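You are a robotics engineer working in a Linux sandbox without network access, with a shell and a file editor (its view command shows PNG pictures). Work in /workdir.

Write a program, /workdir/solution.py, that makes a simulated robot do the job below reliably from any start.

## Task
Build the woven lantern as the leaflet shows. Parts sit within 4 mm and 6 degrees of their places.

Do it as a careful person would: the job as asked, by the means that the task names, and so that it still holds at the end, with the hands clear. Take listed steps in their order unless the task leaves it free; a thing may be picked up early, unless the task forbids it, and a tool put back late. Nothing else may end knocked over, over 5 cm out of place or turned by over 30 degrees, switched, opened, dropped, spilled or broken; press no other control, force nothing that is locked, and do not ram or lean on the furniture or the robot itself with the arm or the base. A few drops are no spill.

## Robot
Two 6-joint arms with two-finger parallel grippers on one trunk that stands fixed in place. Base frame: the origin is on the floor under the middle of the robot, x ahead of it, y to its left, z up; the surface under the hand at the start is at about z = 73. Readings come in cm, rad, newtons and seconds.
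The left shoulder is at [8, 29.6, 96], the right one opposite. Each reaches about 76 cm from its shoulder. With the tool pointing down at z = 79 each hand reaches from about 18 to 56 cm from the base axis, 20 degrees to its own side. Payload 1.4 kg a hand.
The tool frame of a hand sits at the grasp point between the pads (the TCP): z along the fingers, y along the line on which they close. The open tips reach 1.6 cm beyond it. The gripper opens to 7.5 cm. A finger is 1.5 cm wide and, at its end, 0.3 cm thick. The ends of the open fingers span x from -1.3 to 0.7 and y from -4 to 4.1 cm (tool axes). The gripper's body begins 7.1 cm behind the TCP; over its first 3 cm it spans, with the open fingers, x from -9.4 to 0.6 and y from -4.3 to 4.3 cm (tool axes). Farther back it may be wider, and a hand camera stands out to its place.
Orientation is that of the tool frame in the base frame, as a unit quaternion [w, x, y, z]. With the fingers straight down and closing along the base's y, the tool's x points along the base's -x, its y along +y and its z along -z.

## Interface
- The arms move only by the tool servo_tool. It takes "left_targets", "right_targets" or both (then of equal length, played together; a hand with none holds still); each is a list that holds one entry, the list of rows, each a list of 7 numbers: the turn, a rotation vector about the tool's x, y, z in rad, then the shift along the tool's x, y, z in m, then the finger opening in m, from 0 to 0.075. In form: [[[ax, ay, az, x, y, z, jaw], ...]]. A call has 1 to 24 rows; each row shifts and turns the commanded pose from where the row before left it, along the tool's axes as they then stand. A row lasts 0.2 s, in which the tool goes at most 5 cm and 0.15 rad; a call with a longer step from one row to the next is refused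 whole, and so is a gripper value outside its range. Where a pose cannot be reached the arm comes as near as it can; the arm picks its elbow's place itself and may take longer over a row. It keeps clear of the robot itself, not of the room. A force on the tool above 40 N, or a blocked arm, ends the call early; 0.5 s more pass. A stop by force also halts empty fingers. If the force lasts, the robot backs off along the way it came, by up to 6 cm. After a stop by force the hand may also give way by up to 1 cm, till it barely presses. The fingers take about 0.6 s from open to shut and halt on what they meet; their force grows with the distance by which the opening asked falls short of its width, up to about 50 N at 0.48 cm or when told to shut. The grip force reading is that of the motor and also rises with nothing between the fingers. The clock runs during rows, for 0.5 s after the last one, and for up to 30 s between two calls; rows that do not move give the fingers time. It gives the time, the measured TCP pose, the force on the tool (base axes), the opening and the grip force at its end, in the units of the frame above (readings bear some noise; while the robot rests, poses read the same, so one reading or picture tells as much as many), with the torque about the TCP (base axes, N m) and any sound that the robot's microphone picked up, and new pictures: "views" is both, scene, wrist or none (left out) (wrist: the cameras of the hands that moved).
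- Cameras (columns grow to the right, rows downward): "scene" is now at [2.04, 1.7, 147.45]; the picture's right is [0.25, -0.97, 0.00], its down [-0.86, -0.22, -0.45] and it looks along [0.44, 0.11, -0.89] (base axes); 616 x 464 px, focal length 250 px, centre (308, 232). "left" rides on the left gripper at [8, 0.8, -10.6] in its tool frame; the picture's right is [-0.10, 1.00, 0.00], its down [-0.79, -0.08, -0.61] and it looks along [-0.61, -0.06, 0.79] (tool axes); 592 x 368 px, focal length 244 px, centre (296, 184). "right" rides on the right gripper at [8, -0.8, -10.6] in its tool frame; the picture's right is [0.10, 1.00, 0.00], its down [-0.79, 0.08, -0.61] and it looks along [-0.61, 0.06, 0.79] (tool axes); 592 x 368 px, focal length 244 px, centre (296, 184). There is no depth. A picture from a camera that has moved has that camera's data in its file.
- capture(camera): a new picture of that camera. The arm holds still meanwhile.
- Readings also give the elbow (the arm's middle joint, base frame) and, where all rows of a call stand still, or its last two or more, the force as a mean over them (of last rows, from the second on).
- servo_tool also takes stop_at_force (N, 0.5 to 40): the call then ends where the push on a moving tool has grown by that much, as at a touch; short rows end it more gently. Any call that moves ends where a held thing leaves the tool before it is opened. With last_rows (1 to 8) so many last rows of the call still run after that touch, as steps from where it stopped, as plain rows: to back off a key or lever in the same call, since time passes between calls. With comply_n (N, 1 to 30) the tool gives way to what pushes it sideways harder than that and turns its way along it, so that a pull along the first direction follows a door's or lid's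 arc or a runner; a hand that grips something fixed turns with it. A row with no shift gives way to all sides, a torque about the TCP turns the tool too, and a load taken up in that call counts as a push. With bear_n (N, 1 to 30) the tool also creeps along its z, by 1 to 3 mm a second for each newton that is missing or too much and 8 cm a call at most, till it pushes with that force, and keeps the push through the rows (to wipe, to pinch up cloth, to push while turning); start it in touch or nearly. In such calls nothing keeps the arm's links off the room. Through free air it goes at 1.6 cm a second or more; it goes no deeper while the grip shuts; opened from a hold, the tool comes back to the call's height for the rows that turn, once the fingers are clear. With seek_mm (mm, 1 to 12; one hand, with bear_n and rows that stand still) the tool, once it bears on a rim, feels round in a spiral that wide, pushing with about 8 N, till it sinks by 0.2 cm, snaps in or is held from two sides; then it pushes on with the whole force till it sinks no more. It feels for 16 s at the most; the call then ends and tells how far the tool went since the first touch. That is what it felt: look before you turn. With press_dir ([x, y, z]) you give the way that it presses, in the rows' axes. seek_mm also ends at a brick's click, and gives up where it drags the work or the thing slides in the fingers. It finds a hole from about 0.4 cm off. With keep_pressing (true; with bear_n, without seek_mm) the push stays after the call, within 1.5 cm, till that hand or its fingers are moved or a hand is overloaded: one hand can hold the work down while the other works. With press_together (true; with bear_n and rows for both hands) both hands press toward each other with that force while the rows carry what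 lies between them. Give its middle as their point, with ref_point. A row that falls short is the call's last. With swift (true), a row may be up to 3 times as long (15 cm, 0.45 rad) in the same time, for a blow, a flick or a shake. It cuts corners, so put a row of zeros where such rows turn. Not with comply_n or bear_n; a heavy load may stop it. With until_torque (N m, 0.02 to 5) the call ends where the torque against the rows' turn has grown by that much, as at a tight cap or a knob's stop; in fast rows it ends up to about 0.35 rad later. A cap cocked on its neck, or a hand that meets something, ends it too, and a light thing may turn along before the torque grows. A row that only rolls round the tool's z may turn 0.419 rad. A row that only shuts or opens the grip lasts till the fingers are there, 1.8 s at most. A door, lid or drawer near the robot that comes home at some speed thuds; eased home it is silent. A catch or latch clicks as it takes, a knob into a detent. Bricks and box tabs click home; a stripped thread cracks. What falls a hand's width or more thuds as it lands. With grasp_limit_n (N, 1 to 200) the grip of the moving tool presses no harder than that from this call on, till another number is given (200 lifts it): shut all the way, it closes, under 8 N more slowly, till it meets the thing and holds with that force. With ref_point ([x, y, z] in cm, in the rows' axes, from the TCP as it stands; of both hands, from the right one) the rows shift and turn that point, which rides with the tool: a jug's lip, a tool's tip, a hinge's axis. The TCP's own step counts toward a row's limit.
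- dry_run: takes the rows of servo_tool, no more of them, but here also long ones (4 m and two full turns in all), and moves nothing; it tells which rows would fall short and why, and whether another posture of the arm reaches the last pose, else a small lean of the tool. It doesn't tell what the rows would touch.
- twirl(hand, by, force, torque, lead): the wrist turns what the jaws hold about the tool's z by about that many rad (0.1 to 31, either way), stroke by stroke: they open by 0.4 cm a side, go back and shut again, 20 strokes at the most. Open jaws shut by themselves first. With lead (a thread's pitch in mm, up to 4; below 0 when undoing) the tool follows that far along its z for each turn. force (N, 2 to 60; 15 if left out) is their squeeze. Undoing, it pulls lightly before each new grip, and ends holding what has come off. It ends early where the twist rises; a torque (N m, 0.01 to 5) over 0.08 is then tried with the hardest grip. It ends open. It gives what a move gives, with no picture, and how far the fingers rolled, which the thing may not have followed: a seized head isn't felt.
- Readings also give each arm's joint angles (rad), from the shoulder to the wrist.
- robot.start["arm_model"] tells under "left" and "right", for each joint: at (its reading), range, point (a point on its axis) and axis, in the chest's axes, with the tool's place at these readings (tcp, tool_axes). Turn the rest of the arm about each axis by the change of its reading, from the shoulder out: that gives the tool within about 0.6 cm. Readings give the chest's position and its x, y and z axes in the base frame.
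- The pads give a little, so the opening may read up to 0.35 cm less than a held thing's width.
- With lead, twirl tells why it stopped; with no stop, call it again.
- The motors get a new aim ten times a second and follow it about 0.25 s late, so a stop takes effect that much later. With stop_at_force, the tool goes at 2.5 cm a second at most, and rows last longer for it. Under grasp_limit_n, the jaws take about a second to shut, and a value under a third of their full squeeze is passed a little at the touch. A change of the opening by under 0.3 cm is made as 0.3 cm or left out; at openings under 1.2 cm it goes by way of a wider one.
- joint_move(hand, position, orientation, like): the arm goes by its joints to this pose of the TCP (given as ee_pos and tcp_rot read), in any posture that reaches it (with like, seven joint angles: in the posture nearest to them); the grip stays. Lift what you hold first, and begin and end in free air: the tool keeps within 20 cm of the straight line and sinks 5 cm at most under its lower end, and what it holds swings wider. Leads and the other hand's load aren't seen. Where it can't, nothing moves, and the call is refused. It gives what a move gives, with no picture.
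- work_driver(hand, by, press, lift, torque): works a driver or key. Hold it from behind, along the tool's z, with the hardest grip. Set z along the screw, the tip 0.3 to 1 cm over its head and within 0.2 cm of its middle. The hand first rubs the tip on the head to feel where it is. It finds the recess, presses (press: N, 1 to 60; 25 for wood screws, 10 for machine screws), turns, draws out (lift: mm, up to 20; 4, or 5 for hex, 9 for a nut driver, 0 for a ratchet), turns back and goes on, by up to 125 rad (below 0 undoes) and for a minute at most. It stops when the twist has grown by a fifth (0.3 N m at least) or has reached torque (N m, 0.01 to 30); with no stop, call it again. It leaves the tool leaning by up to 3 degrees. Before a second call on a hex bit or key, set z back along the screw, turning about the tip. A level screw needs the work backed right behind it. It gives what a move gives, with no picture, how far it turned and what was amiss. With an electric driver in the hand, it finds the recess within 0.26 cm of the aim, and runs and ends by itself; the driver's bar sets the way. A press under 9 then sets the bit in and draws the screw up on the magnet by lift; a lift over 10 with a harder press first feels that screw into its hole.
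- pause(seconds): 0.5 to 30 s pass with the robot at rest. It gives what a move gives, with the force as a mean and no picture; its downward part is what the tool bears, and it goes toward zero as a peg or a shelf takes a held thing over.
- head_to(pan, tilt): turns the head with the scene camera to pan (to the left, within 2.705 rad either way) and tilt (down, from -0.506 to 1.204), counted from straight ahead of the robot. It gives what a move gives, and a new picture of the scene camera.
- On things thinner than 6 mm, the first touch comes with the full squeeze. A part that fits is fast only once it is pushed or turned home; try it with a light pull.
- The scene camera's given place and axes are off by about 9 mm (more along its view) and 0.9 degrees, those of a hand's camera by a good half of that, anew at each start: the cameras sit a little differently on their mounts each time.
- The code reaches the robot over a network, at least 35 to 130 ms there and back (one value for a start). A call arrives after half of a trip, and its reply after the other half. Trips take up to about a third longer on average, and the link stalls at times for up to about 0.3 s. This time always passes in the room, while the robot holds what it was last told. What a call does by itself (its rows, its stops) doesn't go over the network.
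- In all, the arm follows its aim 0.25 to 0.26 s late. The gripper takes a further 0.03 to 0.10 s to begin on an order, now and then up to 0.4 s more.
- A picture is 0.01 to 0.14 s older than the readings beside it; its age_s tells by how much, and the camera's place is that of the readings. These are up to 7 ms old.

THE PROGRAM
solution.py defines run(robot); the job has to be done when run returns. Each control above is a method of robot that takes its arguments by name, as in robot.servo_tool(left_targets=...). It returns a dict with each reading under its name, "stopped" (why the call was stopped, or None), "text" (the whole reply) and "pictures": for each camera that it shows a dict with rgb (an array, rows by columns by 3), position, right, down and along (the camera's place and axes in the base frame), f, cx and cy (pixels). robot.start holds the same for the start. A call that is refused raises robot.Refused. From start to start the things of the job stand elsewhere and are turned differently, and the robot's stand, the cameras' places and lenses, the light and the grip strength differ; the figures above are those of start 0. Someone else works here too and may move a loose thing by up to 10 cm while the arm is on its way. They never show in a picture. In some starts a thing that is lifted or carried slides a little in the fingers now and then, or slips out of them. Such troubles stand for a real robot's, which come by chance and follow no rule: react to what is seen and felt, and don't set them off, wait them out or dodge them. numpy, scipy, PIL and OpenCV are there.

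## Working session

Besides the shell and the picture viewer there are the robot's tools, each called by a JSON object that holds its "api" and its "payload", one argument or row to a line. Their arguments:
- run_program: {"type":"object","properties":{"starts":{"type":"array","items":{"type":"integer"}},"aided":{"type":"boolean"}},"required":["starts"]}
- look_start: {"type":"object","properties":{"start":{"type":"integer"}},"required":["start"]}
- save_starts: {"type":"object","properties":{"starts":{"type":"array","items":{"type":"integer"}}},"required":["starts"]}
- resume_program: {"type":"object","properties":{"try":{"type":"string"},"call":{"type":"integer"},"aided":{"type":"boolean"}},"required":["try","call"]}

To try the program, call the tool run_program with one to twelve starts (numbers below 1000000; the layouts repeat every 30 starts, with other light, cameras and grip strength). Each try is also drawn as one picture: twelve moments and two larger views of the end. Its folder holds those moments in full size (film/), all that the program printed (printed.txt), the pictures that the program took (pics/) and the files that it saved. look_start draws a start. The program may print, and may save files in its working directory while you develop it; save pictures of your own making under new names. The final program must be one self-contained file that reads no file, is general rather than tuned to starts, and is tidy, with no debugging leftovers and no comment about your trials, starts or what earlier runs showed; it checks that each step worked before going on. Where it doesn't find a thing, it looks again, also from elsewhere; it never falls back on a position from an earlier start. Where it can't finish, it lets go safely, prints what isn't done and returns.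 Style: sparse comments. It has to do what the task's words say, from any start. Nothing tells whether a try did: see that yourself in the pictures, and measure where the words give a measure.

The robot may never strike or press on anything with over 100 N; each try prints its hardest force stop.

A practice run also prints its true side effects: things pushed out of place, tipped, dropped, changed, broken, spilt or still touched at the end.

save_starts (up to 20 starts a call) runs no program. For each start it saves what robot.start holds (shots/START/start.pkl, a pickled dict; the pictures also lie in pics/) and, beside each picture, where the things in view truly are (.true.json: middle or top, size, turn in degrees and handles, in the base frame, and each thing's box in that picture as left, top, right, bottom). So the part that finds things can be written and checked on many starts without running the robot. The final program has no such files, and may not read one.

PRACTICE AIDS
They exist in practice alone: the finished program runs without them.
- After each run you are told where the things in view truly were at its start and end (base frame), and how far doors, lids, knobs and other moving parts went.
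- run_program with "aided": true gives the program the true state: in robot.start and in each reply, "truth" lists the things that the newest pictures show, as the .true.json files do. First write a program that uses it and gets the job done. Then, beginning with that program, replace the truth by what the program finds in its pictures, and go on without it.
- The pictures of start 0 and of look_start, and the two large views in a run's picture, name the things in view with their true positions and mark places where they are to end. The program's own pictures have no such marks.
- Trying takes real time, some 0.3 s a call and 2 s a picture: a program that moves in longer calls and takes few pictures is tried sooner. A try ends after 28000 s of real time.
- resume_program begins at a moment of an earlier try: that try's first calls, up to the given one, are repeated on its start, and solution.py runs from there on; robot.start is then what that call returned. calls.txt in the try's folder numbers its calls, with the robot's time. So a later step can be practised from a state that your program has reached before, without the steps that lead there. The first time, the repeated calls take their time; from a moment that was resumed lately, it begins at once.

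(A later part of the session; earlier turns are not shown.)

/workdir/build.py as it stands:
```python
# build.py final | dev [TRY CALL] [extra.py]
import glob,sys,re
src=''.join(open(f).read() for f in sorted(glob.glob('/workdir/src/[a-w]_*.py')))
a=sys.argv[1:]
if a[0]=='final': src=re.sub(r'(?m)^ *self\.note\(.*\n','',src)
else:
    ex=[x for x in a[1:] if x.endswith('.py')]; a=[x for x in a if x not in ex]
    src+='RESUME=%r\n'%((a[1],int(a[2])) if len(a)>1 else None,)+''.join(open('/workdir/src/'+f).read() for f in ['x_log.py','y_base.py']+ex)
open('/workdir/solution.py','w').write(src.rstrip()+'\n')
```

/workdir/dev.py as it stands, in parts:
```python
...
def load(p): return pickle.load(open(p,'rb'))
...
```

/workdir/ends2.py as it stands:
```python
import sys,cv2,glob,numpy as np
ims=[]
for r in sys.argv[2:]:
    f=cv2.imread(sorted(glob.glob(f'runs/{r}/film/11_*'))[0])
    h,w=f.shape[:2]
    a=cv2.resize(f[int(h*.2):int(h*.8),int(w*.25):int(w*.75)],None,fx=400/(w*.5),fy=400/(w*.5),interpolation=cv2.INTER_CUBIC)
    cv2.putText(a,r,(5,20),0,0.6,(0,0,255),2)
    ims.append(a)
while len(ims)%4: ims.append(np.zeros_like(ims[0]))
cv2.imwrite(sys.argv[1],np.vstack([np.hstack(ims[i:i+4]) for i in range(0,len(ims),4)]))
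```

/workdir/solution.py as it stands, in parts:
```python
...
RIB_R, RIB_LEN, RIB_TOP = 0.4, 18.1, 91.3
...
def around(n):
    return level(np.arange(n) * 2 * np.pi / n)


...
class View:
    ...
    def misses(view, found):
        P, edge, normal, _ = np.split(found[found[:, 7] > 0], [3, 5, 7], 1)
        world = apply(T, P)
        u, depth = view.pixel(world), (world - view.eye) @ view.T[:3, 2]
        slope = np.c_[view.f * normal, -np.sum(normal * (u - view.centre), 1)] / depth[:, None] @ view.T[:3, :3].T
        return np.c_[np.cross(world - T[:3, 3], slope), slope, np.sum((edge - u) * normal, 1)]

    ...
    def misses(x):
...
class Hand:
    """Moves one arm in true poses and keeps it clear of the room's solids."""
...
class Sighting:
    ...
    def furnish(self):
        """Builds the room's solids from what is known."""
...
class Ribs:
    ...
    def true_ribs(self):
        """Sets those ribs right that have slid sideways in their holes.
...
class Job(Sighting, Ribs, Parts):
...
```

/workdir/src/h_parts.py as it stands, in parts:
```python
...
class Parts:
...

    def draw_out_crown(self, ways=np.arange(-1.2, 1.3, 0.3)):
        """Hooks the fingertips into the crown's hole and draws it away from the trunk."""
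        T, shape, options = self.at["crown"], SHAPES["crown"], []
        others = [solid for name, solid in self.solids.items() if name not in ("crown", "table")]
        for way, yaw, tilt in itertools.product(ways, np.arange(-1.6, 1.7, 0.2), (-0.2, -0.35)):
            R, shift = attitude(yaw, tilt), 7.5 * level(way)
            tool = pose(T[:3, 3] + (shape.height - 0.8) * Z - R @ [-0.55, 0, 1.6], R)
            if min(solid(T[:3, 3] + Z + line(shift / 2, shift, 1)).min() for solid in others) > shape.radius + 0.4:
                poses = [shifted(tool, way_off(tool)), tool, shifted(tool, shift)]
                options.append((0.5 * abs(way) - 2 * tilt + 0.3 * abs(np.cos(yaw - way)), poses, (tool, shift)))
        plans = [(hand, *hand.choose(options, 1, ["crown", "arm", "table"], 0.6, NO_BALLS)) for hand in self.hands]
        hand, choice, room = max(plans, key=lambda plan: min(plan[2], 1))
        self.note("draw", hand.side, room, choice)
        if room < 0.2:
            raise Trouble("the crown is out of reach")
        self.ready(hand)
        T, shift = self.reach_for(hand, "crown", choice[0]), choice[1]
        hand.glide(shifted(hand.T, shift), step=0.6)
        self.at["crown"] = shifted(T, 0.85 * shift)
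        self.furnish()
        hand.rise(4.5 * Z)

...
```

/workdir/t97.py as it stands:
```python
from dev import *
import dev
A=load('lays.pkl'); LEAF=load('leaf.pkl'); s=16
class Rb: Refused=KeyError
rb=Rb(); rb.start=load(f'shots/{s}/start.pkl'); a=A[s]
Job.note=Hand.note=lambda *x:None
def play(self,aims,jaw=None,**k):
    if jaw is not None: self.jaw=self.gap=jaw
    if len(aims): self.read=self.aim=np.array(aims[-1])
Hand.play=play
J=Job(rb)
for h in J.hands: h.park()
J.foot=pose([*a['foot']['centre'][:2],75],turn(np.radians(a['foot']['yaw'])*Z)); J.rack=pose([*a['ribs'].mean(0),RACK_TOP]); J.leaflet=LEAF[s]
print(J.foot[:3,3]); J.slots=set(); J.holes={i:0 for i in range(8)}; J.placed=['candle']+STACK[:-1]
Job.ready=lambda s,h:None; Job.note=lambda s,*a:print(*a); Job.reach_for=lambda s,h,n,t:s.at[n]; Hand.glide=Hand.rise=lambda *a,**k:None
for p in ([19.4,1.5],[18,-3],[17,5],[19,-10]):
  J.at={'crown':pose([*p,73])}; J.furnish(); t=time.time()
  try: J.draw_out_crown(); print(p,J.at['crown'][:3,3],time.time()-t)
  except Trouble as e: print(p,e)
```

{"api": "run_program", "payload": {
  "starts": [382,376,381],
  "aided": true
}}

```text
start 382: the program ran to its end; ended at 145 s after 45 calls; force stops 0; side effects: none; picture: runs/065_start382/film.png
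truly, at the start (base frame, cm): drilled lantern foot middle [43.9, 28.4, 74.5], turned -177.0 degrees; battery candle middle [19.6, 18.0, 76.3], turned -175.0 degrees; cane rib middle [40.5, 8.3, 82.5], turned 90.0 degrees; cane rib middle [40.5, 4.1, 82.5], turned 90.0 degrees; cane rib middle [40.5, -0.1, 82.5], turned 90.0 degrees; cane rib middle [40.5, -4.3, 82.5], turned 90.0 degrees; cane rib middle [45.5, 8.3, 82.5], turned 90.0 degrees; cane rib middle [45.5, 4.1, 82.5], turned 90.0 degrees; cane rib middle [45.5, -0.1, 82.5], turned 90.0 degrees; cane rib middle [45.5, -4.3, 82.5], turned 90.0 degrees; black lantern band middle [28.6, 63.7, 74.5], turned 95.0 degrees; wide openwork band middle [46.6, 50.5, 74.5], turned 80.0 degrees; striped lantern band middle [30.3, -22.4, 74.5], turned -2.0 degrees; narrow openwork band middle [51.4, 67.6, 74.5], turned -55.0 degrees; red lantern band middle [27.4, 43.7, 74.5], turned 5.0 degrees; black lantern crown middle [23.5, -5.5, 74.3], turned -125.0 degrees
truly, at the end (base frame, cm): drilled lantern foot middle [43.9, 28.4, 74.5], turned -177.0 degrees; battery candle middle [19.6, 18.0, 76.3], turned -175.0 degrees; cane rib middle [40.5, 8.3, 82.5], turned 90.0 degrees; cane rib middle [40.5, 4.1, 82.5], turned 90.0 degrees; cane rib middle [40.5, -0.1, 82.5], turned 90.0 degrees; cane rib middle [40.5, -4.3, 82.5], turned 90.0 degrees; cane rib middle [45.5, 8.3, 82.5], turned 90.0 degrees; cane rib middle [45.5, 4.1, 82.5], turned 90.0 degrees; cane rib middle [45.5, -0.1, 82.5], turned 90.0 degrees; cane rib middle [45.5, -4.3, 82.5], turned 90.0 degrees; black lantern band middle [28.6, 63.7, 74.5], turned 95.0 degrees; wide openwork band middle [46.6, 50.5, 74.5], turned 80.0 degrees; striped lantern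 band middle [30.3, -22.4, 74.5], turned -2.0 degrees; narrow openwork band middle [51.4, 67.6, 74.5], turned -55.0 degrees; red lantern band middle [27.4, 43.7, 74.5], turned 5.0 degrees; black lantern crown middle [29.9, -0.7, 74.3], turned -95.0 degrees
The lantern is built.

start 376: the program ran to its end; ended at 152 s after 47 calls; force stops 0; side effects: none; picture: runs/065_start376/film.png
truly, at the start (base frame, cm): drilled lantern foot middle [27.3, 14.3, 74.5], turned 11.0 degrees; battery candle middle [47.5, 3.2, 76.3], turned 95.0 degrees; cane rib middle [40.5, -6.7, 82.5], turned 90.0 degrees; cane rib middle [40.5, -10.9, 82.5], turned 90.0 degrees; cane rib middle [40.5, -15.1, 82.5], turned 90.0 degrees; cane rib middle [40.5, -19.3, 82.5], turned 90.0 degrees; cane rib middle [45.5, -6.7, 82.5], turned 90.0 degrees; cane rib middle [45.5, -10.9, 82.5], turned 90.0 degrees; cane rib middle [45.5, -15.1, 82.5], turned 90.0 degrees; cane rib middle [45.5, -19.3, 82.5], turned 90.0 degrees; black lantern band middle [30.7, 46.7, 74.5], turned 98.0 degrees; wide openwork band middle [47.9, 20.4, 74.5], turned -82.0 degrees; striped lantern band middle [25.8, -22.4, 74.5], turned 110.0 degrees; narrow openwork band middle [52.6, 46.1, 74.5], turned 171.0 degrees; red lantern band middle [30.3, 30.8, 74.5], turned -95.0 degrees; black lantern crown middle [25.1, -1.6, 74.3], turned -2.0 degrees
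truly, at the end (base frame, cm): drilled lantern foot middle [27.3, 14.3, 74.5], turned 11.0 degrees; battery candle middle [47.5, 3.2, 76.3], turned 95.0 degrees; cane rib middle [40.5, -6.7, 82.5], turned 90.0 degrees; cane rib middle [40.5, -10.9, 82.5], turned 90.0 degrees; cane rib middle [40.5, -15.1, 82.5], turned 90.0 degrees; cane rib middle [40.5, -19.3, 82.5], turned 90.0 degrees; cane rib middle [45.5, -6.7, 82.5], turned 90.0 degrees; cane rib middle [45.5, -10.9, 82.5], turned 90.0 degrees; cane rib middle [45.5, -15.1, 82.5], turned 90.0 degrees; cane rib middle [45.5, -19.3, 82.5], turned 90.0 degrees; black lantern band middle [30.7, 46.7, 74.5], turned 98.0 degrees; wide openwork band middle [47.9, 20.4, 74.5], turned -82.0 degrees; striped lantern band middle [25.8, -22.4, 74.5], turned 110.0 degrees; narrow openwork band middle [52.6, 46.1, 74.5], turned 171.0 degrees; red lantern band middle [30.3, 30.8, 74.5], turned -95.0 degrees; black lantern crown middle [27.1, -3.2, 74.3], turned 5.0 degrees
The lantern is built.

start 381: the program ran to its end; ended at 228 s after 66 calls; force stops 0; side effects: none; picture: runs/065_start381/film.png
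truly, at the start (base frame, cm): drilled lantern foot middle [44.3, 15.0, 74.5], turned 18.0 degrees; battery candle middle [27.6, 10.9, 76.3], turned -116.0 degrees; cane rib middle [40.5, -1.7, 82.5], turned 90.0 degrees; cane rib middle [40.5, -5.9, 82.5], turned 90.0 degrees; cane rib middle [40.5, -10.1, 82.5], turned 90.0 degrees; cane rib middle [40.5, -14.3, 82.5], turned 90.0 degrees; cane rib middle [45.5, -1.7, 82.5], turned 90.0 degrees; cane rib middle [45.5, -5.9, 82.5], turned 90.0 degrees; cane rib middle [45.5, -10.1, 82.5], turned 90.0 degrees; cane rib middle [45.5, -14.3, 82.5], turned 90.0 degrees; black lantern band middle [23.3, 53.5, 74.5], turned -89.0 degrees; wide openwork band middle [45.9, 35.2, 74.5], turned -102.0 degrees; striped lantern band middle [37.3, -30.0, 74.5], turned -41.0 degrees; narrow openwork band middle [47.0, 53.2, 74.5], turned -153.0 degrees; red lantern band middle [22.7, 24.1, 74.5], turned -168.0 degrees; black lantern crown middle [23.8, -2.7, 74.3], turned 137.0 degrees
truly, at the end (base frame, cm): drilled lantern foot middle [44.3, 15.0, 74.5], turned 18.0 degrees; cane rib middle [40.5, -10.1, 82.5], turned 90.0 degrees; black lantern band middle [23.3, 53.5, 74.5], turned -89.0 degrees; wide openwork band middle [45.9, 35.2, 74.5], turned -102.0 degrees; striped lantern band middle [37.3, -30.0, 74.5], turned -41.0 degrees; narrow openwork band middle [47.0, 53.2, 74.5], turned -153.0 degrees; red lantern band middle [22.7, 24.1, 74.5], turned -168.0 degrees; black lantern crown middle [24.1, -14.5, 74.3], turned 143.0 degrees; cream inner hoop middle [26.8, -59.5, 73.7], turned -90.0 degrees
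Trying again: the fingers have missed.
The lantern is built.
The left hand could not be drawn back: the crown is not in the fingers.
```

```bash
cd /workdir; for s in 382 376 381; do echo "== $s"; grep -v -E "sight|^  |^$|zero " runs/064_start$s/out.txt | cut -c1-170 | tail -22; done
```

```text
== 382
== 376
== 381grep: runs/064_start382/out.txt: No such file or directory
grep: runs/064_start376/out.txt: No such file or directory
grep: runs/064_start381/out.txt: No such file or directory
```

```bash
cd /workdir; for s in 382 376 381; do echo "== $s"; grep -v -E "sight|^  |^$|zero |^ \[" runs/065_start$s/out.txt | cut -c1-170 | tail -26; done; python3 - <<'EOF'
import cv2,glob,numpy as np
fs=sorted(glob.glob('/workdir/runs/065_start381/pics/*.png')); print([f[-14:] for f in fs[-16:]])
fs=[f for f in fs if 'scene' not in f][-12:]
ims=[]
for f in fs:
    im=cv2.resize(cv2.imread(f),(444,276)); cv2.putText(im,f.split('/')[-1],(5,20),0,0.6,(0,0,255),2); ims.append(im)
cv2.imwrite('/workdir/s1.png',np.vstack([np.hstack(ims[i:i+4]) for i in (0,4,8)]))
EOF
```

```text
== 382
0 STEP get_bearings
10 bearings [44.24 28.27 75.  ] [43.18  1.49 76.45] [-1.36  0.27  0.  ] ['narrow openwork band', 'wide openwork band', 'crown', 'red band', 'striped band', 'black band', 
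11 locate left crown [-0.33 -0.66  0.33] 0.876030807985979
11 draw left 1.0097700178421836 (array([[-0.96,  0.2 , -0.19, 22.9 ],
12 pick left crown [0.21 0.11 0.11] 0.91 -11.459155902616487 -11.459155902616464
NOW NEAR
16 STEP step
23 locate right crown [-0.34  0.25 -0.21] 0.8924684487811306
23 draw right 1.0128199945889493 (array([[ -0.9 ,   0.39,  -0.18,  18.88],
24 pick right crown [-0.07  0.07 -0.  ] 0.6 -22.91831180523295 -11.459155902616466
30 locate left crown [-0.42 -0.05  0.29] 0.8792638877589232
31 pick left crown [-0.02 -0.02  0.15] 0.78 -77.50017430153332 19.999999999999996
35 held crown 2.57 [ 0.02 -0.05 -0.01  0.08 -0.16  0.05] 0.95
36 set down left crown [30. -1. 73.]
37 held crown 2.57 [ 0.01 -0.02 -0.   -0.04 -0.03  0.09] 0.91
== 376
0 STEP get_bearings
9 bearings [27.45 13.71 75.  ] [ 42.82 -13.79  76.45] [-0.15 -1.09  0.  ] ['crown', 'wide openwork band', 'narrow openwork band', 'candle', 'black band', 'red band', 'str
10 locate left crown [ 0.06 -0.16  0.09] 0.9814874897984898
10 draw right 1.1104733244278562 (array([[-0.98,  0.  , -0.2 , 24.89],
17 pick right crown [-0.3   0.88  0.19] 0.92 -2.5444437451708134e-14 -11.459155902616466
NOW NEAR
21 STEP step
23 locate right crown [-0.11 -0.    0.22] 0.9288531396822496
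23 draw left 1.1122938404819354 (array([[-0.87, -0.39, -0.32, 18.84],
27 pick left crown [-0.27 -1.   -0.45] 0.87 22.9183118052329 -20.053522829578814
32 locate left crown [-0.4   0.01 -0.2 ] 0.9658070417011486
33 pick left crown [ 0.16 -0.27  0.32] 0.86 -85.31224744113133 19.999999999999993
37 held crown 2.51 [ 0.   -0.03 -0.    0.    0.03  0.02] 0.95
38 set down left crown [27. -4. 73.]
39 held crown 2.54 [ 0.01 -0.   -0.   -0.   -0.02  0.05] 0.91
== 381
0 STEP get_bearings
9 bearings [44.22 14.3  75.  ] [42.79 -8.88 76.45] [-0.58 -1.3   0.  ] ['candle', 'narrow openwork band', 'wide openwork band', 'crown', 'striped band', 'black band', 're
10 locate left crown [-0.09  0.3   0.12] 0.9773749043941498
10 draw right 1.1962588909958398 (array([[-0.96,  0.2 , -0.19, 23.11],
17 pick right crown [ 0.01  0.37 -0.18] 0.98 -11.459155902616487 -11.459155902616464
NOW NEAR
21 STEP step
23 locate right crown [-0.28  0.08  0.02] 1.0
23 draw left 1.7303413075927503 (array([[-0.87, -0.39, -0.32, 18.98],
27 pick left crown [-0.3  -0.35  0.22] 0.98 22.9183118052329 -20.053522829578814
33 locate left crown [-0.   -0.61  0.18] 0.9829931883907821
34 pick left crown [0.27 0.17 0.12] 0.7 -146.52817178456647 39.99999999999999
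36 rests [-0.21  0.18 -1.05] [ 3.2  5.2 14.9]
39 TROUBLE step Trouble('the fingers have missed') 
46 survey {'candle': array([27.6, 10. ]), 'wide openwork band': array([46. , 34.4]), 'narrow openwork band': array([47.2, 52.4]), 'black band': array([23.2, 52.4]), 'stri
47 foot [ 0.    0.    0.    0.14  0.01 -0.12] 0.96875
48 count [] []
52 locate right crown [-0.7   0.12 -0.22] 0.940500573435826
57 pick left crown [-0.18 -0.21  0.3 ] 0.53 -159.68500106868328 40.00000000000001
60 rests [ 0.08  0.11 -0.22] [-0.5  0.1  5.4]
63 held crown 2.81 [-0.01 -0.12  0.01 -0.16  0.16 -0.11] 0.76
['s/014_left.png', '/019_right.png', '/021_right.png', '/022_right.png', '/024_right.png', '/025_right.png', '/034_right.png', 's/040_left.png', 's/047_left.png', 's/049_left.png', '/064_scene.png', 's/065_left.png', 's/067_left.png', '/073_right.png', 's/079_left.png', 's/086_left.png']
```

View /workdir/s1.png

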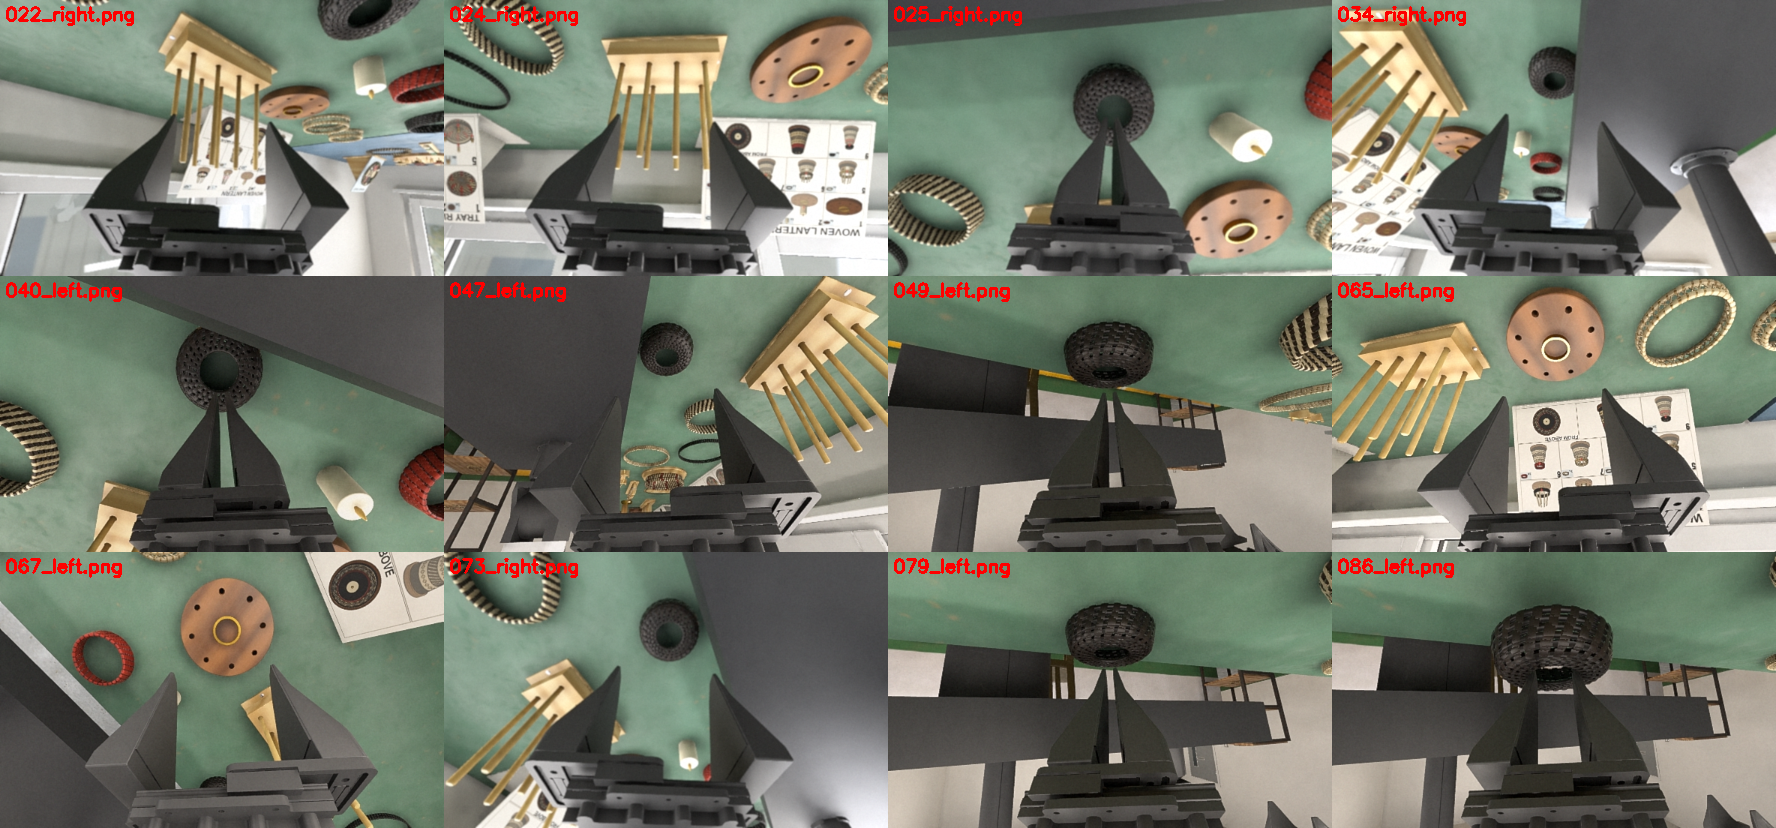

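```bash
cd /workdir; python3 - <<'EOF'
def sub(p,old,new):
    s=open(p).read(); assert s.count(old)==1,(p,old); open(p,'w').write(s.replace(old,new))
h='src/h_parts.py'
sub(h,'def draw_out_crown(self, ways=np.arange(-1.2, 1.3, 0.3)):','def draw_out_crown(self):')
sub(h,'itertools.product(ways, np.arange(-1.6, 1.7, 0.2), (-0.2, -0.35))','itertools.product(np.arange(-1.2, 1.3, 0.3), np.arange(-1.6, 1.7, 0.2), (-0.2, -0.35))')
EOF
python3 t97.py | grep -v "^ " | cut -c1-80; sed 's/^Job.ready.*//; /^for p in/,$d' t97.py > t98.py; cat >> t98.py <<'EOF'
Job.ready=lambda s,h:None; Hand.go=Hand.glide=Hand.rise=Hand.settle=Hand.shove=lambda *a,**k:None
Job.note=lambda s,*a:print(*a)
J.at={}; seq=iter([1.0,1.0,1.0,0.45,0.1])
def count():
    sl=np.zeros(8); sl[0]=next(seq); J.holes=dict(enumerate(sl)); o=around(8)@J.foot[:3,:3].T
    return dict(enumerate(np.r_[J.foot[:2,3],RIB_TOP]+2.65*o+sl[:,None]*np.cross(Z,o)))
J.count_ribs=count; J.furnish(); J.true_ribs()
EOF
python3 t98.py; python3 build.py final; awk 'length>122' solution.py | wc -l; grep -c -E "self\.note|truth|pickle" solution.py; diff old/solution_063.py solution.py; cp solution.py old/solution_066.py; rm -rf old/src_066; cp -r src old/src_066
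```

```text
[27.3 14.3 75. ]
draw left 1.1007268626869207 (array([[-0.98,  0.  , -0.2 , 19.18],
[19.4, 1.5] [25.49 -0.38 73.  ] 0.43759727478027344
draw left 1.1946518851984538 (array([[-0.87,  0.39, -0.32, 18.03],
[18, -3] [24.38 -3.   73.  ] 0.9514937400817871
draw left 0.4894375986878161 (array([[-0.92,  0.2 , -0.34, 17.03],
[17, 5] [22.26  1.4  73.  ] 0.9437718391418457
draw left 1.0336417461596652 (array([[ -0.98,   0.  ,  -0.2 ,  18.78],
[19, -10] [ 25.38 -10.    73.  ] 0.48472046852111816
[27.3 14.3 75. ]
straighten 0 1 0.1 1.4
straighten 0 1 0.1 1.35
straighten 0 1 0.1 1.3
straighten 0 1 0.4 1.39
0
0
1593,1595c1593,1599
<         """Sets those ribs right that have slid sideways in their holes."""
<         more, pushed = np.full((8, 3), 0.1), {}
<         for allowed in (0.25, 0.3, 0.35, 0.4, 0.42, 0.45, 0.5, 0.5, np.inf):
---
>         """Sets those ribs right that have slid sideways in their holes.
> 
>         A push that falls short is made longer; where the finger has missed a rib, it next slips in at another spot.
>         """
>         more, aside, pushed = np.full((8, 3), 0.1), np.zeros(8), {}
>         spots = [itertools.cycle((0.3, 0.55, 0.15, -0.2)) for _ in range(8)]
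>         for allowed in (0.25, 0.3, 0.35, 0.4, 0.42, 0.45, 0.5, 0.5, 0.55, 0.55, np.inf):
1600c1604,1607
<                 more[hole, side] = min(more[hole, side] + np.clip(0.7 * side * self.holes[hole], -0.3, 0.3), 0.6)
---
>                 if side * self.holes[hole] > 0.65:
>                     aside[hole] = next(spots[hole])
>                 else:
>                     more[hole, side] = min(more[hole, side] + np.clip(0.7 * side * self.holes[hole], -0.3, 0.3), 0.6)
1602c1609,1610
<             pushed = {hole: side for hole, side in sides.items() if self.straighten(hole, side, tops, more[hole, side])}
---
>             pushed = {hole: side for hole, side in sides.items()
>                       if self.straighten(hole, side, tops, more[hole, side], aside[hole])}
1606c1614
<     def straighten(self, hole, side, tops, more):
---
>     def straighten(self, hole, side, tops, more, aside):
1612c1620
<         between = tops[hole] + (gap @ across / 2 - 0.12) * across - 0.3 * out
---
>         between = tops[hole] + (gap @ across / 2 - 0.12 + aside) * across - 0.3 * out
1752a1761,1763
>             if tool is None and name == "crown":
>                 self.draw_out_crown()
>                 continue
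1791,1793c1802,1825
<     def pick(self, hand, name, tool):
<         wide, tight, _ = jaws_for(name)
<         hand.go(shifted(tool, way_off(tool)), jaw=wide, rest=1, picture=True)
---
>     def draw_out_crown(self):
>         """Hooks the fingertips into the crown's hole and draws it away from the trunk."""
>         T, shape, options = self.at["crown"], SHAPES["crown"], []
>         others = [solid for name, solid in self.solids.items() if name not in ("crown", "table")]
>         for way, yaw, tilt in itertools.product(np.arange(-1.2, 1.3, 0.3), np.arange(-1.6, 1.7, 0.2), (-0.2, -0.35)):
>             R, shift = attitude(yaw, tilt), 7.5 * level(way)
>             tool = pose(T[:3, 3] + (shape.height - 0.8) * Z - R @ [-0.55, 0, 1.6], R)
>             if min(solid(T[:3, 3] + Z + line(shift / 2, shift, 1)).min() for solid in others) > shape.radius + 0.4:
>                 poses = [shifted(tool, way_off(tool)), tool, shifted(tool, shift)]
>                 options.append((0.5 * abs(way) - 2 * tilt + 0.3 * abs(np.cos(yaw - way)), poses, (tool, shift)))
>         plans = [(hand, *hand.choose(options, 1, ["crown", "arm", "table"], 0.6, NO_BALLS)) for hand in self.hands]
>         hand, choice, room = max(plans, key=lambda plan: min(plan[2], 1))
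>         if room < 0.2:
>             raise Trouble("the crown is out of reach")
>         self.ready(hand)
>         T, shift = self.reach_for(hand, "crown", choice[0]), choice[1]
>         hand.glide(shifted(hand.T, shift), step=0.6)
>         self.at["crown"] = shifted(T, 0.85 * shift)
>         self.furnish()
>         hand.rise(4.5 * Z)
> 
>     def reach_for(self, hand, name, tool):
>         """Brings the tool to its pose at a part, set right by a last look; returns where the part was seen."""
>         hand.go(shifted(tool, way_off(tool)), jaw=jaws_for(name)[0], rest=1, picture=True)
1804c1836,1840
<         hand.seize(tight)
---
>         return T
> 
>     def pick(self, hand, name, tool):
>         T = self.reach_for(hand, name, tool)
>         hand.seize(jaws_for(name)[1])
```

{"api": "run_program", "payload": {
  "starts": [390,391,392,393,394,395,396,397,398,399],
  "aided": false
}}

```text
start 390: the program ran to its end; ended at 785 s after 441 calls; force stops 0; side effects: none; picture: runs/066_start390/film.png
truly, at the start (base frame, cm): drilled lantern foot middle [28.8, 28.0, 74.5], turned 21.0 degrees; battery candle middle [59.8, -0.5, 76.3], turned -155.0 degrees; cane rib middle [40.5, 8.3, 82.5], turned 90.0 degrees; cane rib middle [40.5, 4.1, 82.5], turned 90.0 degrees; cane rib middle [40.5, -0.1, 82.5], turned 90.0 degrees; cane rib middle [40.5, -4.3, 82.5], turned 90.0 degrees; cane rib middle [45.5, 8.3, 82.5], turned 90.0 degrees; cane rib middle [45.5, 4.1, 82.5], turned 90.0 degrees; cane rib middle [45.5, -0.1, 82.5], turned 90.0 degrees; cane rib middle [45.5, -4.3, 82.5], turned 90.0 degrees; black lantern band middle [29.3, 68.8, 74.5], turned -123.0 degrees; wide openwork band middle [41.4, 50.1, 74.5],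 turned -93.0 degrees; striped lantern band middle [29.6, -22.0, 74.5], turned -35.0 degrees; narrow openwork band middle [59.7, 63.4, 74.5], turned 109.0 degrees; red lantern band middle [26.9, 50.7, 74.5], turned 85.0 degrees; black lantern crown middle [30.4, 5.5, 74.3], turned 91.0 degrees
truly, at the end (base frame, cm): drilled lantern foot middle [28.8, 27.9, 74.5], turned 21.0 degrees; battery candle middle [28.8, 27.9, 78.5], turned -164.0 degrees; cane rib middle [33.0, 26.1, 82.5], turned 145.0 degrees; cane rib middle [27.1, 32.1, 82.5], turned 121.0 degrees; cane rib middle [30.4, 23.7, 82.5], turned 100.0 degrees; cane rib middle [24.6, 29.8, 82.5], turned 149.0 degrees; black lantern band middle [28.8, 28.0, 76.6], turned 171.0 degrees; wide openwork band middle [29.0, 27.9, 79.5], turned -129.0 degrees; striped lantern band middle [29.0, 27.9, 82.4], turned 23.0 degrees; narrow openwork band middle [29.0, 28.0, 85.3], turned 64.0 degrees; red lantern band middle [28.9, 27.9, 88.2], turned 52.0 degrees; black lantern crown middle [28.9, 27.9, 91.0], turned 131.0 degrees; cream inner hoop middle [26.8, -49.5, 73.7], turned -90.0 degrees; red-rayed woven tray middle [39.0, -70.0, 76.1], turned -90.0 degrees; split rim peg middle [27.0, -84.6, 76.4], turned 0.0 degrees; split rim peg middle [27.0, -88.0, 76.4], turned 0.0 degrees
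The lantern is built.

start 391: the program ran to its end; ended at 1118 s after 513 calls; force stops 0; side effects: none; picture: runs/066_start391/film.png
truly, at the start (base frame, cm): drilled lantern foot middle [32.6, 18.0, 74.5], turned 102.0 degrees; battery candle middle [60.2, -5.9, 76.3], turned -19.0 degrees; cane rib middle [45.5, -1.7, 82.5], turned 90.0 degrees; cane rib middle [45.5, -5.9, 82.5], turned 90.0 degrees; cane rib middle [45.5, -10.1, 82.5], turned 90.0 degrees; cane rib middle [45.5, -14.3, 82.5], turned 90.0 degrees; cane rib middle [50.5, -1.7, 82.5], turned 90.0 degrees; cane rib middle [50.5, -5.9, 82.5], turned 90.0 degrees; cane rib middle [50.5, -10.1, 82.5], turned 90.0 degrees; cane rib middle [50.5, -14.3, 82.5], turned 90.0 degrees; wide openwork band middle [46.7, 36.7, 74.5], turned -89.0 degrees; striped lantern band middle [32.7, -8.8, 74.5], turned -103.0 degrees; narrow openwork band middle [49.7, 57.6, 74.5], turned -85.0 degrees; red lantern band middle [31.2, 36.7, 74.5], turned -165.0 degrees; black lantern crown middle [53.0, -25.8, 74.3], turned 101.0 degrees
truly, at the end (base frame, cm): drilled lantern foot middle [33.1, 17.8, 74.5], turned 102.0 degrees; battery candle middle [33.1, 17.8, 78.5], turned 0.0 degrees; cane rib middle [36.9, 15.3, 82.5], turned 24.0 degrees; cane rib middle [34.0, 13.4, 82.5], turned 91.0 degrees; cane rib middle [32.3, 22.3, 82.5], turned -112.0 degrees; black lantern band middle [33.2, 17.8, 76.6], turned -9.0 degrees; wide openwork band middle [33.2, 17.7, 79.5], turned -124.0 degrees; striped lantern band middle [33.2, 17.8, 82.4], turned -76.0 degrees; narrow openwork band middle [33.1, 17.8, 85.3], turned -143.0 degrees; red lantern band middle [33.1, 17.9, 88.2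], turned 157.0 degrees; black lantern crown middle [33.0, 17.7, 91.0], turned 172.0 degrees; cream inner hoop middle [31.8, -59.5, 73.7], turned -90.0 degrees
Trying again: a hole of the foot is not in its place.
The lantern is built.

start 392: the program ran to its end; ended at 998 s after 510 calls; force stops 0; side effects: none; picture: runs/066_start392/film.png
truly, at the start (base frame, cm): drilled lantern foot middle [49.9, 20.7, 74.5], turned -103.0 degrees; battery candle middle [37.7, -1.8, 76.3], turned -162.0 degrees; cane rib middle [45.5, 3.3, 82.5], turned 90.0 degrees; cane rib middle [45.5, -0.9, 82.5], turned 90.0 degrees; cane rib middle [45.5, -5.1, 82.5], turned 90.0 degrees; cane rib middle [45.5, -9.3, 82.5], turned 90.0 degrees; cane rib middle [50.5, 3.3, 82.5], turned 90.0 degrees; cane rib middle [50.5, -0.9, 82.5], turned 90.0 degrees; cane rib middle [50.5, -5.1, 82.5], turned 90.0 degrees; cane rib middle [50.5, -9.3, 82.5], turned 90.0 degrees; black lantern band middle [30.4, 57.5, 74.5], turned -67.0 degrees; wide openwork band middle [52.0, 39.3, 74.5], turned -96.0 degrees; striped lantern band middle [31.7, -22.0, 74.5], turned 43.0 degrees; narrow openwork band middle [60.0, 55.5, 74.5], turned 7.0 degrees; red lantern band middle [28.3, 36.5, 74.5], turned -67.0 degrees; black lantern crown middle [27.6, -0.1, 74.3], turned -8.0 degrees
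truly, at the end (base frame, cm): drilled lantern foot middle [49.9, 20.7, 74.5], turned -103.0 degrees; battery candle middle [50.0, 20.7, 78.5], turned -141.0 degrees; cane rib middle [47.6, 24.6, 82.5], turned -69.0 degrees; cane rib middle [52.3, 16.9, 82.5], turned 111.0 degrees; cane rib middle [48.9, 16.3, 82.5], turned 88.0 degrees; black lantern band middle [50.1, 20.6, 76.6], turned -128.0 degrees; wide openwork band middle [50.0, 20.5, 79.5], turned -122.0 degrees; striped lantern band middle [49.9, 20.7, 82.4], turned 93.0 degrees; narrow openwork band middle [50.1, 20.5, 85.3], turned -31.0 degrees; red lantern band middle [50.1, 20.8, 88.2], turned -136.0 degrees; black lantern crown middle [49.9, 20.6, 91.0], turned 48.0 degrees; cream inner hoop middle [31.8, -54.5, 73.7], turned -90.0 degrees
The lantern is built.

start 393: the program ran to its end; ended at 921 s after 472 calls; force stops 0; side effects: none; picture: runs/066_start393/film.png
truly, at the start (base frame, cm): drilled lantern foot middle [41.9, 16.1, 74.5], turned 133.0 degrees; battery candle middle [24.1, 14.9, 76.3], turned 20.0 degrees; cane rib middle [40.5, -1.7, 82.5], turned 90.0 degrees; cane rib middle [40.5, -5.9, 82.5], turned 90.0 degrees; cane rib middle [40.5, -10.1, 82.5], turned 90.0 degrees; cane rib middle [40.5, -14.3, 82.5], turned 90.0 degrees; cane rib middle [45.5, -1.7, 82.5], turned 90.0 degrees; cane rib middle [45.5, -5.9, 82.5], turned 90.0 degrees; cane rib middle [45.5, -10.1, 82.5], turned 90.0 degrees; cane rib middle [45.5, -14.3, 82.5], turned 90.0 degrees; black lantern band middle [35.2, 55.1, 74.5], turned 84.0 degrees; wide openwork band middle [40.6, 37.2, 74.5], turned -91.0 degrees; striped lantern band middle [28.4, -27.9, 74.5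], turned -83.0 degrees; narrow openwork band middle [54.2, 55.2, 74.5], turned -51.0 degrees; red lantern band middle [21.9, 32.4, 74.5], turned 80.0 degrees; black lantern crown middle [30.3, -2.3, 74.3], turned -84.0 degrees
truly, at the end (base frame, cm): drilled lantern foot middle [42.0, 16.0, 74.5], turned 133.0 degrees; battery candle middle [42.0, 16.1, 78.5], turned -60.0 degrees; cane rib middle [45.1, 12.7, 82.5], turned 127.0 degrees; cane rib middle [41.8, 11.5, 82.5], turned 123.0 degrees; cane rib middle [45.3, 19.1, 82.5], turned 123.0 degrees; cane rib middle [42.2, 20.6, 82.5], turned 145.0 degrees; cane rib middle [38.9, 19.5, 82.5], turned -95.0 degrees; black lantern band middle [42.0, 16.1, 76.6], turned 19.0 degrees; wide openwork band middle [41.9, 16.0, 79.5], turned -122.0 degrees; striped lantern band middle [41.9, 16.1, 82.4], turned -38.0 degrees; narrow openwork band middle [41.9, 16.1, 85.3], turned -102.0 degrees; red lantern band middle [41.9, 16.0, 88.2], turned -25.0 degrees; black lantern crown middle [42.0, 16.0, 91.0], turned -43.0 degrees; cream inner hoop middle [26.8, -59.5, 73.7], turned -90.0 degrees; black outer hoop middle [46.2, -51.5, 73.7], turned -90.0 degrees
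The lantern is built.

start 394: the program ran to its end; ended at 1248 s after 578 calls; force stops 0; side effects: none; picture: runs/066_start394/film.png
truly, at the start (base frame, cm): drilled lantern foot middle [43.9, 13.6, 74.5], turned 177.0 degrees; battery candle middle [64.5, -13.1, 76.3], turned 53.0 degrees; cane rib middle [45.5, -6.7, 82.5], turned 90.0 degrees; cane rib middle [45.5, -10.9, 82.5], turned 90.0 degrees; cane rib middle [45.5, -15.1, 82.5], turned 90.0 degrees; cane rib middle [45.5, -19.3, 82.5], turned 90.0 degrees; cane rib middle [50.5, -6.7, 82.5], turned 90.0 degrees; cane rib middle [50.5, -10.9, 82.5], turned 90.0 degrees; cane rib middle [50.5, -15.1, 82.5], turned 90.0 degrees; cane rib middle [50.5, -19.3, 82.5], turned 90.0 degrees; black lantern band middle [37.0, 52.9, 74.5], turned 107.0 degrees; wide openwork band middle [49.0, 33.3, 74.5], turned -62.0 degrees; striped lantern band middle [34.9, -34.2, 74.5], turned 117.0 degrees; narrow openwork band middle [67.1, 49.8, 74.5], turned -167.0 degrees; red lantern band middle [27.5, 24.6, 74.5], turned -100.0 degrees; black lantern crown middle [27.8, 5.7, 74.3], turned -160.0 degrees
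truly, at the end (base frame, cm): drilled lantern foot middle [43.9, 13.5, 74.5], turned 177.0 degrees; battery candle middle [43.9, 13.5, 78.5], turned 114.0 degrees; cane rib middle [43.6, 8.9, 82.5], turned -92.0 degrees; cane rib middle [46.8, 10.1, 82.5], turned -83.0 degrees; cane rib middle [40.8, 16.9, 82.5], turned -59.0 degrees; cane rib middle [44.1, 18.1, 82.5], turned -59.0 degrees; black lantern band middle [43.9, 13.4, 76.6], turned 48.0 degrees; wide openwork band middle [44.0, 13.4, 79.5], turned -91.0 degrees; striped lantern band middle [43.8, 13.5, 82.4], turned -162.0 degrees; narrow openwork band middle [43.9, 13.5, 85.3], turned 150.0 degrees; red lantern band middle [44.0, 13.4, 88.2], turned -82.0 degrees; black lantern crown middle [43.9, 13.4, 91.0], turned -124.0 degrees; cream inner hoop middle [31.8, -64.5, 73.7], turned -90.0 degrees
The lantern is built.

start 395: the program ran to its end; ended at 1020 s after 543 calls; force stops 0; side effects: none; picture: runs/066_start395/film.png
truly, at the start (base frame, cm): drilled lantern foot middle [44.6, 18.8, 74.5], turned 51.0 degrees; battery candle middle [20.3, 8.4, 76.3], turned 43.0 degrees; cane rib middle [40.5, 3.3, 82.5], turned 90.0 degrees; cane rib middle [40.5, -0.9, 82.5], turned 90.0 degrees; cane rib middle [40.5, -5.1, 82.5], turned 90.0 degrees; cane rib middle [40.5, -9.3, 82.5], turned 90.0 degrees; cane rib middle [45.5, 3.3, 82.5], turned 90.0 degrees; cane rib middle [45.5, -0.9, 82.5], turned 90.0 degrees; cane rib middle [45.5, -5.1, 82.5], turned 90.0 degrees; cane rib middle [45.5, -9.3, 82.5], turned 90.0 degrees; black lantern band middle [27.2, 52.2, 74.5], turned 11.0 degrees; wide openwork band middle [46.7, 41.5, 74.5], turned 156.0 degrees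; striped lantern band middle [31.4, -18.1, 74.5], turned 89.0 degrees; narrow openwork band middle [44.4, 61.2, 74.5], turned -83.0 degrees; red lantern band middle [23.6, 35.2, 74.5], turned -170.0 degrees; black lantern crown middle [26.7, -4.0, 74.3], turned 88.0 degrees
truly, at the end (base frame, cm): drilled lantern foot middle [44.7, 18.8, 74.5], turned 51.0 degrees; battery candle middle [44.7, 18.8, 78.5], turned -1.0 degrees; cane rib middle [48.2, 16.0, 82.5], turned 130.0 degrees; cane rib middle [45.1, 14.2, 82.5], turned 108.0 degrees; cane rib middle [44.2, 23.3, 82.5], turned 153.0 degrees; cane rib middle [41.2, 21.8, 82.5], turned 137.0 degrees; black lantern band middle [44.6, 18.8, 76.6], turned -51.0 degrees; wide openwork band middle [44.7, 18.7, 79.5], turned 123.0 degrees; striped lantern band middle [44.9, 18.6, 82.4], turned 133.0 degrees; narrow openwork band middle [45.0, 18.7, 85.3], turned -138.0 degrees; red lantern band middle [44.7, 18.7, 88.2], turned 161.0 degrees; black lantern crown middle [44.7, 18.6, 91.0], turned 147.0 degrees; cream inner hoop middle [26.8, -54.5, 73.7], turned -90.0 degrees; red-rayed woven tray middle [39.0, -75.0, 76.1], turned -90.0 degrees
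The lantern is built.

start 396: the program ran to its end; ended at 1147 s after 574 calls; force stops 0; side effects: none; picture: runs/066_start396/film.png
truly, at the start (base frame, cm): drilled lantern foot middle [41.8, 13.3, 74.5], turned 84.0 degrees; battery candle middle [27.1, 11.9, 76.3], turned 164.0 degrees; cane rib middle [40.5, -6.7, 82.5], turned 90.0 degrees; cane rib middle [40.5, -10.9, 82.5], turned 90.0 degrees; cane rib middle [40.5, -15.1, 82.5], turned 90.0 degrees; cane rib middle [40.5, -19.3, 82.5], turned 90.0 degrees; cane rib middle [45.5, -6.7, 82.5], turned 90.0 degrees; cane rib middle [45.5, -10.9, 82.5], turned 90.0 degrees; cane rib middle [45.5, -15.1, 82.5], turned 90.0 degrees; cane rib middle [45.5, -19.3, 82.5], turned 90.0 degrees; black lantern band middle [27.9, 50.1, 74.5], turned -107.0 degrees; wide openwork band middle [46.0, 30.7, 74.5], turned -178.0 degrees; striped lantern band middle [36.0, -32.2, 74.5], turned 50.0 degrees; narrow openwork band middle [49.9, 49.7, 74.5], turned 28.0 degrees; red lantern band middle [24.8, 28.6, 74.5], turned -81.0 degrees; black lantern crown middle [24.0, -9.2, 74.3], turned 166.0 degrees
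truly, at the end (base frame, cm): drilled lantern foot middle [41.8, 13.3, 74.5], turned 84.0 degrees; battery candle middle [41.7, 13.4, 78.5], turned -156.0 degrees; cane rib middle [46.3, 12.7, 82.5], turned 96.0 degrees; cane rib middle [41.4, 8.8, 82.5], turned -39.0 degrees; cane rib middle [45.3, 16.2, 82.5], turned -18.0 degrees; cane rib middle [44.5, 9.7, 82.5], turned -16.0 degrees; cane rib middle [42.3, 17.9, 82.5], turned -16.0 degrees; black lantern band middle [41.7, 13.3, 76.6], turned -175.0 degrees; wide openwork band middle [41.7, 13.4, 79.5], turned 155.0 degrees; striped lantern band middle [41.8, 13.3, 82.4], turned 149.0 degrees; narrow openwork band middle [41.8, 13.3, 85.3], turned -20.0 degrees; red lantern band middle [41.8, 13.1, 88.2], turned -57.0 degrees; black lantern crown middle [41.7, 13.3, 91.0], turned -138.0 degrees; cream inner hoop middle [26.8, -64.5, 73.7], turned -90.0 degrees
The lantern is built.

start 397: the program ran to its end; ended at 1034 s after 592 calls; force stops 0; side effects: none; picture: runs/066_start397/film.png
truly, at the start (base frame, cm): drilled lantern foot middle [41.4, 17.3, 74.5], turned -72.0 degrees; battery candle middle [23.6, 17.6, 76.3], turned 93.0 degrees; cane rib middle [40.5, 3.3, 82.5], turned 90.0 degrees; cane rib middle [40.5, -0.9, 82.5], turned 90.0 degrees; cane rib middle [40.5, -5.1, 82.5], turned 90.0 degrees; cane rib middle [40.5, -9.3, 82.5], turned 90.0 degrees; cane rib middle [45.5, 3.3, 82.5], turned 90.0 degrees; cane rib middle [45.5, -0.9, 82.5], turned 90.0 degrees; cane rib middle [45.5, -5.1, 82.5], turned 90.0 degrees; cane rib middle [45.5, -9.3, 82.5], turned 90.0 degrees; black lantern band middle [29.3, 61.1, 74.5], turned 167.0 degrees; wide openwork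 band middle [43.5, 37.6, 74.5], turned -92.0 degrees; striped lantern band middle [39.7, -21.2, 74.5], turned -159.0 degrees; narrow openwork band middle [64.8, 47.3, 74.5], turned -137.0 degrees; red lantern band middle [26.2, 42.6, 74.5], turned -4.0 degrees; black lantern crown middle [24.0, 27.2, 74.3], turned 9.0 degrees
truly, at the end (base frame, cm): drilled lantern foot middle [41.4, 17.2, 74.5], turned -72.0 degrees; battery candle middle [41.4, 17.3, 78.5], turned 132.0 degrees; cane rib middle [45.3, 15.0, 82.5], turned 141.0 degrees; cane rib middle [45.7, 18.7, 82.5], turned 118.0 degrees; cane rib middle [40.2, 21.7, 82.5], turned 124.0 degrees; cane rib middle [42.8, 12.9, 82.5], turned 96.0 degrees; black lantern band middle [41.5, 17.1, 76.6], turned 85.0 degrees; wide openwork band middle [41.5, 17.2, 79.5], turned -126.0 degrees; striped lantern band middle [41.5, 17.1, 82.4], turned -123.0 degrees; narrow openwork band middle [41.7, 17.2, 85.3], turned -174.0 degrees; red lantern band middle [41.4, 17.3, 88.2], turned -8.0 degrees; black lantern crown middle [41.4, 17.3, 91.0], turned 72.0 degrees; cream inner hoop middle [26.8, -54.5, 73.7], turned -90.0 degrees
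The lantern is built.

start 398: the program ran to its end; ended at 880 s after 445 calls; force stops 0; side effects: none; picture: runs/066_start398/film.png
truly, at the start (base frame, cm): drilled lantern foot middle [35.2, 22.2, 74.5], turned 162.0 degrees; battery candle middle [17.9, 13.0, 76.3], turned 82.0 degrees; cane rib middle [40.5, 3.3, 82.5], turned 90.0 degrees; cane rib middle [40.5, -0.9, 82.5], turned 90.0 degrees; cane rib middle [40.5, -5.1, 82.5], turned 90.0 degrees; cane rib middle [40.5, -9.3, 82.5], turned 90.0 degrees; cane rib middle [45.5, 3.3, 82.5], turned 90.0 degrees; cane rib middle [45.5, -0.9, 82.5], turned 90.0 degrees; cane rib middle [45.5, -5.1, 82.5], turned 90.0 degrees; cane rib middle [45.5, -9.3, 82.5], turned 90.0 degrees; black lantern band middle [33.1, 60.5, 74.5], turned 15.0 degrees; wide openwork band middle [38.7, 41.8, 74.5], turned 101.0 degrees; striped lantern band middle [30.3, -22.2, 74.5], turned 91.0 degrees; narrow openwork band middle [53.0, 61.3, 74.5], turned 154.0 degrees; red lantern band middle [22.3, 39.1, 74.5], turned -178.0 degrees; black lantern crown middle [26.3, -4.2, 74.3], turned -54.0 degrees
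truly, at the end (base frame, cm): drilled lantern foot middle [35.2, 22.2, 74.5], turned 162.0 degrees; battery candle middle [35.3, 22.2, 78.5], turned -15.0 degrees; cane rib middle [39.6, 20.6, 82.5], turned 73.0 degrees; cane rib middle [33.1, 26.2, 82.5], turned 128.0 degrees; cane rib middle [37.3, 18.1, 82.5], turned 106.0 degrees; black lantern band middle [35.3, 22.2, 76.6], turned -50.0 degrees; wide openwork band middle [35.2, 22.1, 79.5], turned 66.0 degrees; striped lantern band middle [35.3, 22.1, 82.4], turned 142.0 degrees; narrow openwork band middle [35.2, 22.1, 85.3], turned 105.0 degrees; red lantern band middle [35.1, 22.1, 88.2], turned 66.0 degrees; black lantern crown middle [35.2, 22.0, 91.0], turned 3.0 degrees; cream inner hoop middle [26.8, -54.5, 73.7], turned -90.0 degrees; red-rayed woven tray middle [39.0, -75.0, 76.1], turned -90.0 degrees; black outer hoop middle [46.2, -46.5, 73.7], turned -90.0 degrees
The lantern is built.

start 399: the program ran to its end; ended at 1310 s after 705 calls; force stops 0; side effects: none; picture: runs/066_start399/film.png
truly, at the start (base frame, cm): drilled lantern foot middle [40.4, 9.0, 74.5], turned 146.0 degrees; battery candle middle [56.8, 7.9, 76.3], turned 154.0 degrees; cane rib middle [45.5, -6.7, 82.5], turned 90.0 degrees; cane rib middle [45.5, -10.9, 82.5], turned 90.0 degrees; cane rib middle [45.5, -15.1, 82.5], turned 90.0 degrees; cane rib middle [45.5, -19.3, 82.5], turned 90.0 degrees; cane rib middle [50.5, -6.7, 82.5], turned 90.0 degrees; cane rib middle [50.5, -10.9, 82.5], turned 90.0 degrees; cane rib middle [50.5, -15.1, 82.5], turned 90.0 degrees; cane rib middle [50.5, -19.3, 82.5], turned 90.0 degrees; black lantern band middle [34.3, 49.8, 74.5], turned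 80.0 degrees; wide openwork band middle [47.2, 31.4, 74.5], turned -15.0 degrees; striped lantern band middle [37.1, -35.2, 74.5], turned 8.0 degrees; narrow openwork band middle [57.5, 49.2, 74.5], turned -149.0 degrees; red lantern band middle [29.0, 30.9, 74.5], turned -161.0 degrees; black lantern crown middle [30.8, -12.4, 74.3], turned 168.0 degrees
truly, at the end (base frame, cm): drilled lantern foot middle [40.5, 9.0, 74.5], turned 146.0 degrees; battery candle middle [40.5, 9.0, 78.5], turned 146.0 degrees; cane rib middle [44.2, 6.5, 82.5], turned 67.0 degrees; cane rib middle [41.3, 4.6, 82.5], turned -158.0 degrees; cane rib middle [44.9, 9.9, 82.5], turned -134.0 degrees; cane rib middle [39.5, 13.5, 82.5], turned -136.0 degrees; black lantern band middle [40.6, 9.0, 76.6], turned 13.0 degrees; wide openwork band middle [40.5, 8.9, 79.5], turned -48.0 degrees; striped lantern band middle [40.3, 9.1, 82.4], turned 29.0 degrees; narrow openwork band middle [40.4, 8.9, 85.3], turned 154.0 degrees; red lantern band middle [40.5, 9.0, 88.2], turned -140.0 degrees; black lantern crown middle [40.5, 9.1, 91.0], turned -166.0 degrees; cream inner hoop middle [31.8, -64.5, 73.7], turned -90.0 degrees
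The lantern is built.
```

```bash
cd /workdir; cmp solution.py old/solution_066.py && echo same; timeout 40 python3 - <<'EOF'
import cv2,glob,json,numpy as np
ims=[];ends=[]
for s in range(390,400):
    best=None
    for f in sorted(glob.glob(f'runs/066_start{s}/pics/*_left.json')):
        j=json.load(open(f))
        if j['along'][2]<-0.9 and 104<j['position'][2]<111:
            best_f=f; im=cv2.imread(f[:-5]+'.png')[:300,146:446]
            r=im.astype(int); red=((r[...,2]>1.6*r[...,1])&(r[...,2]>110))[20:240,50:250].sum()
            if red>900: best=im.copy()
    if best is None: best=np.zeros((300,300,3),np.uint8)
    cv2.putText(best,str(s),(5,20),0,0.7,(0,0,255),2); ims.append(best)
cv2.imwrite('s1.png',np.vstack([np.hstack(ims[:5]),np.hstack(ims[5:])]))
EOF
timeout 30 python3 ends2.py ends066.png $(cd runs; ls -d 066_*)
```

```text
same
```

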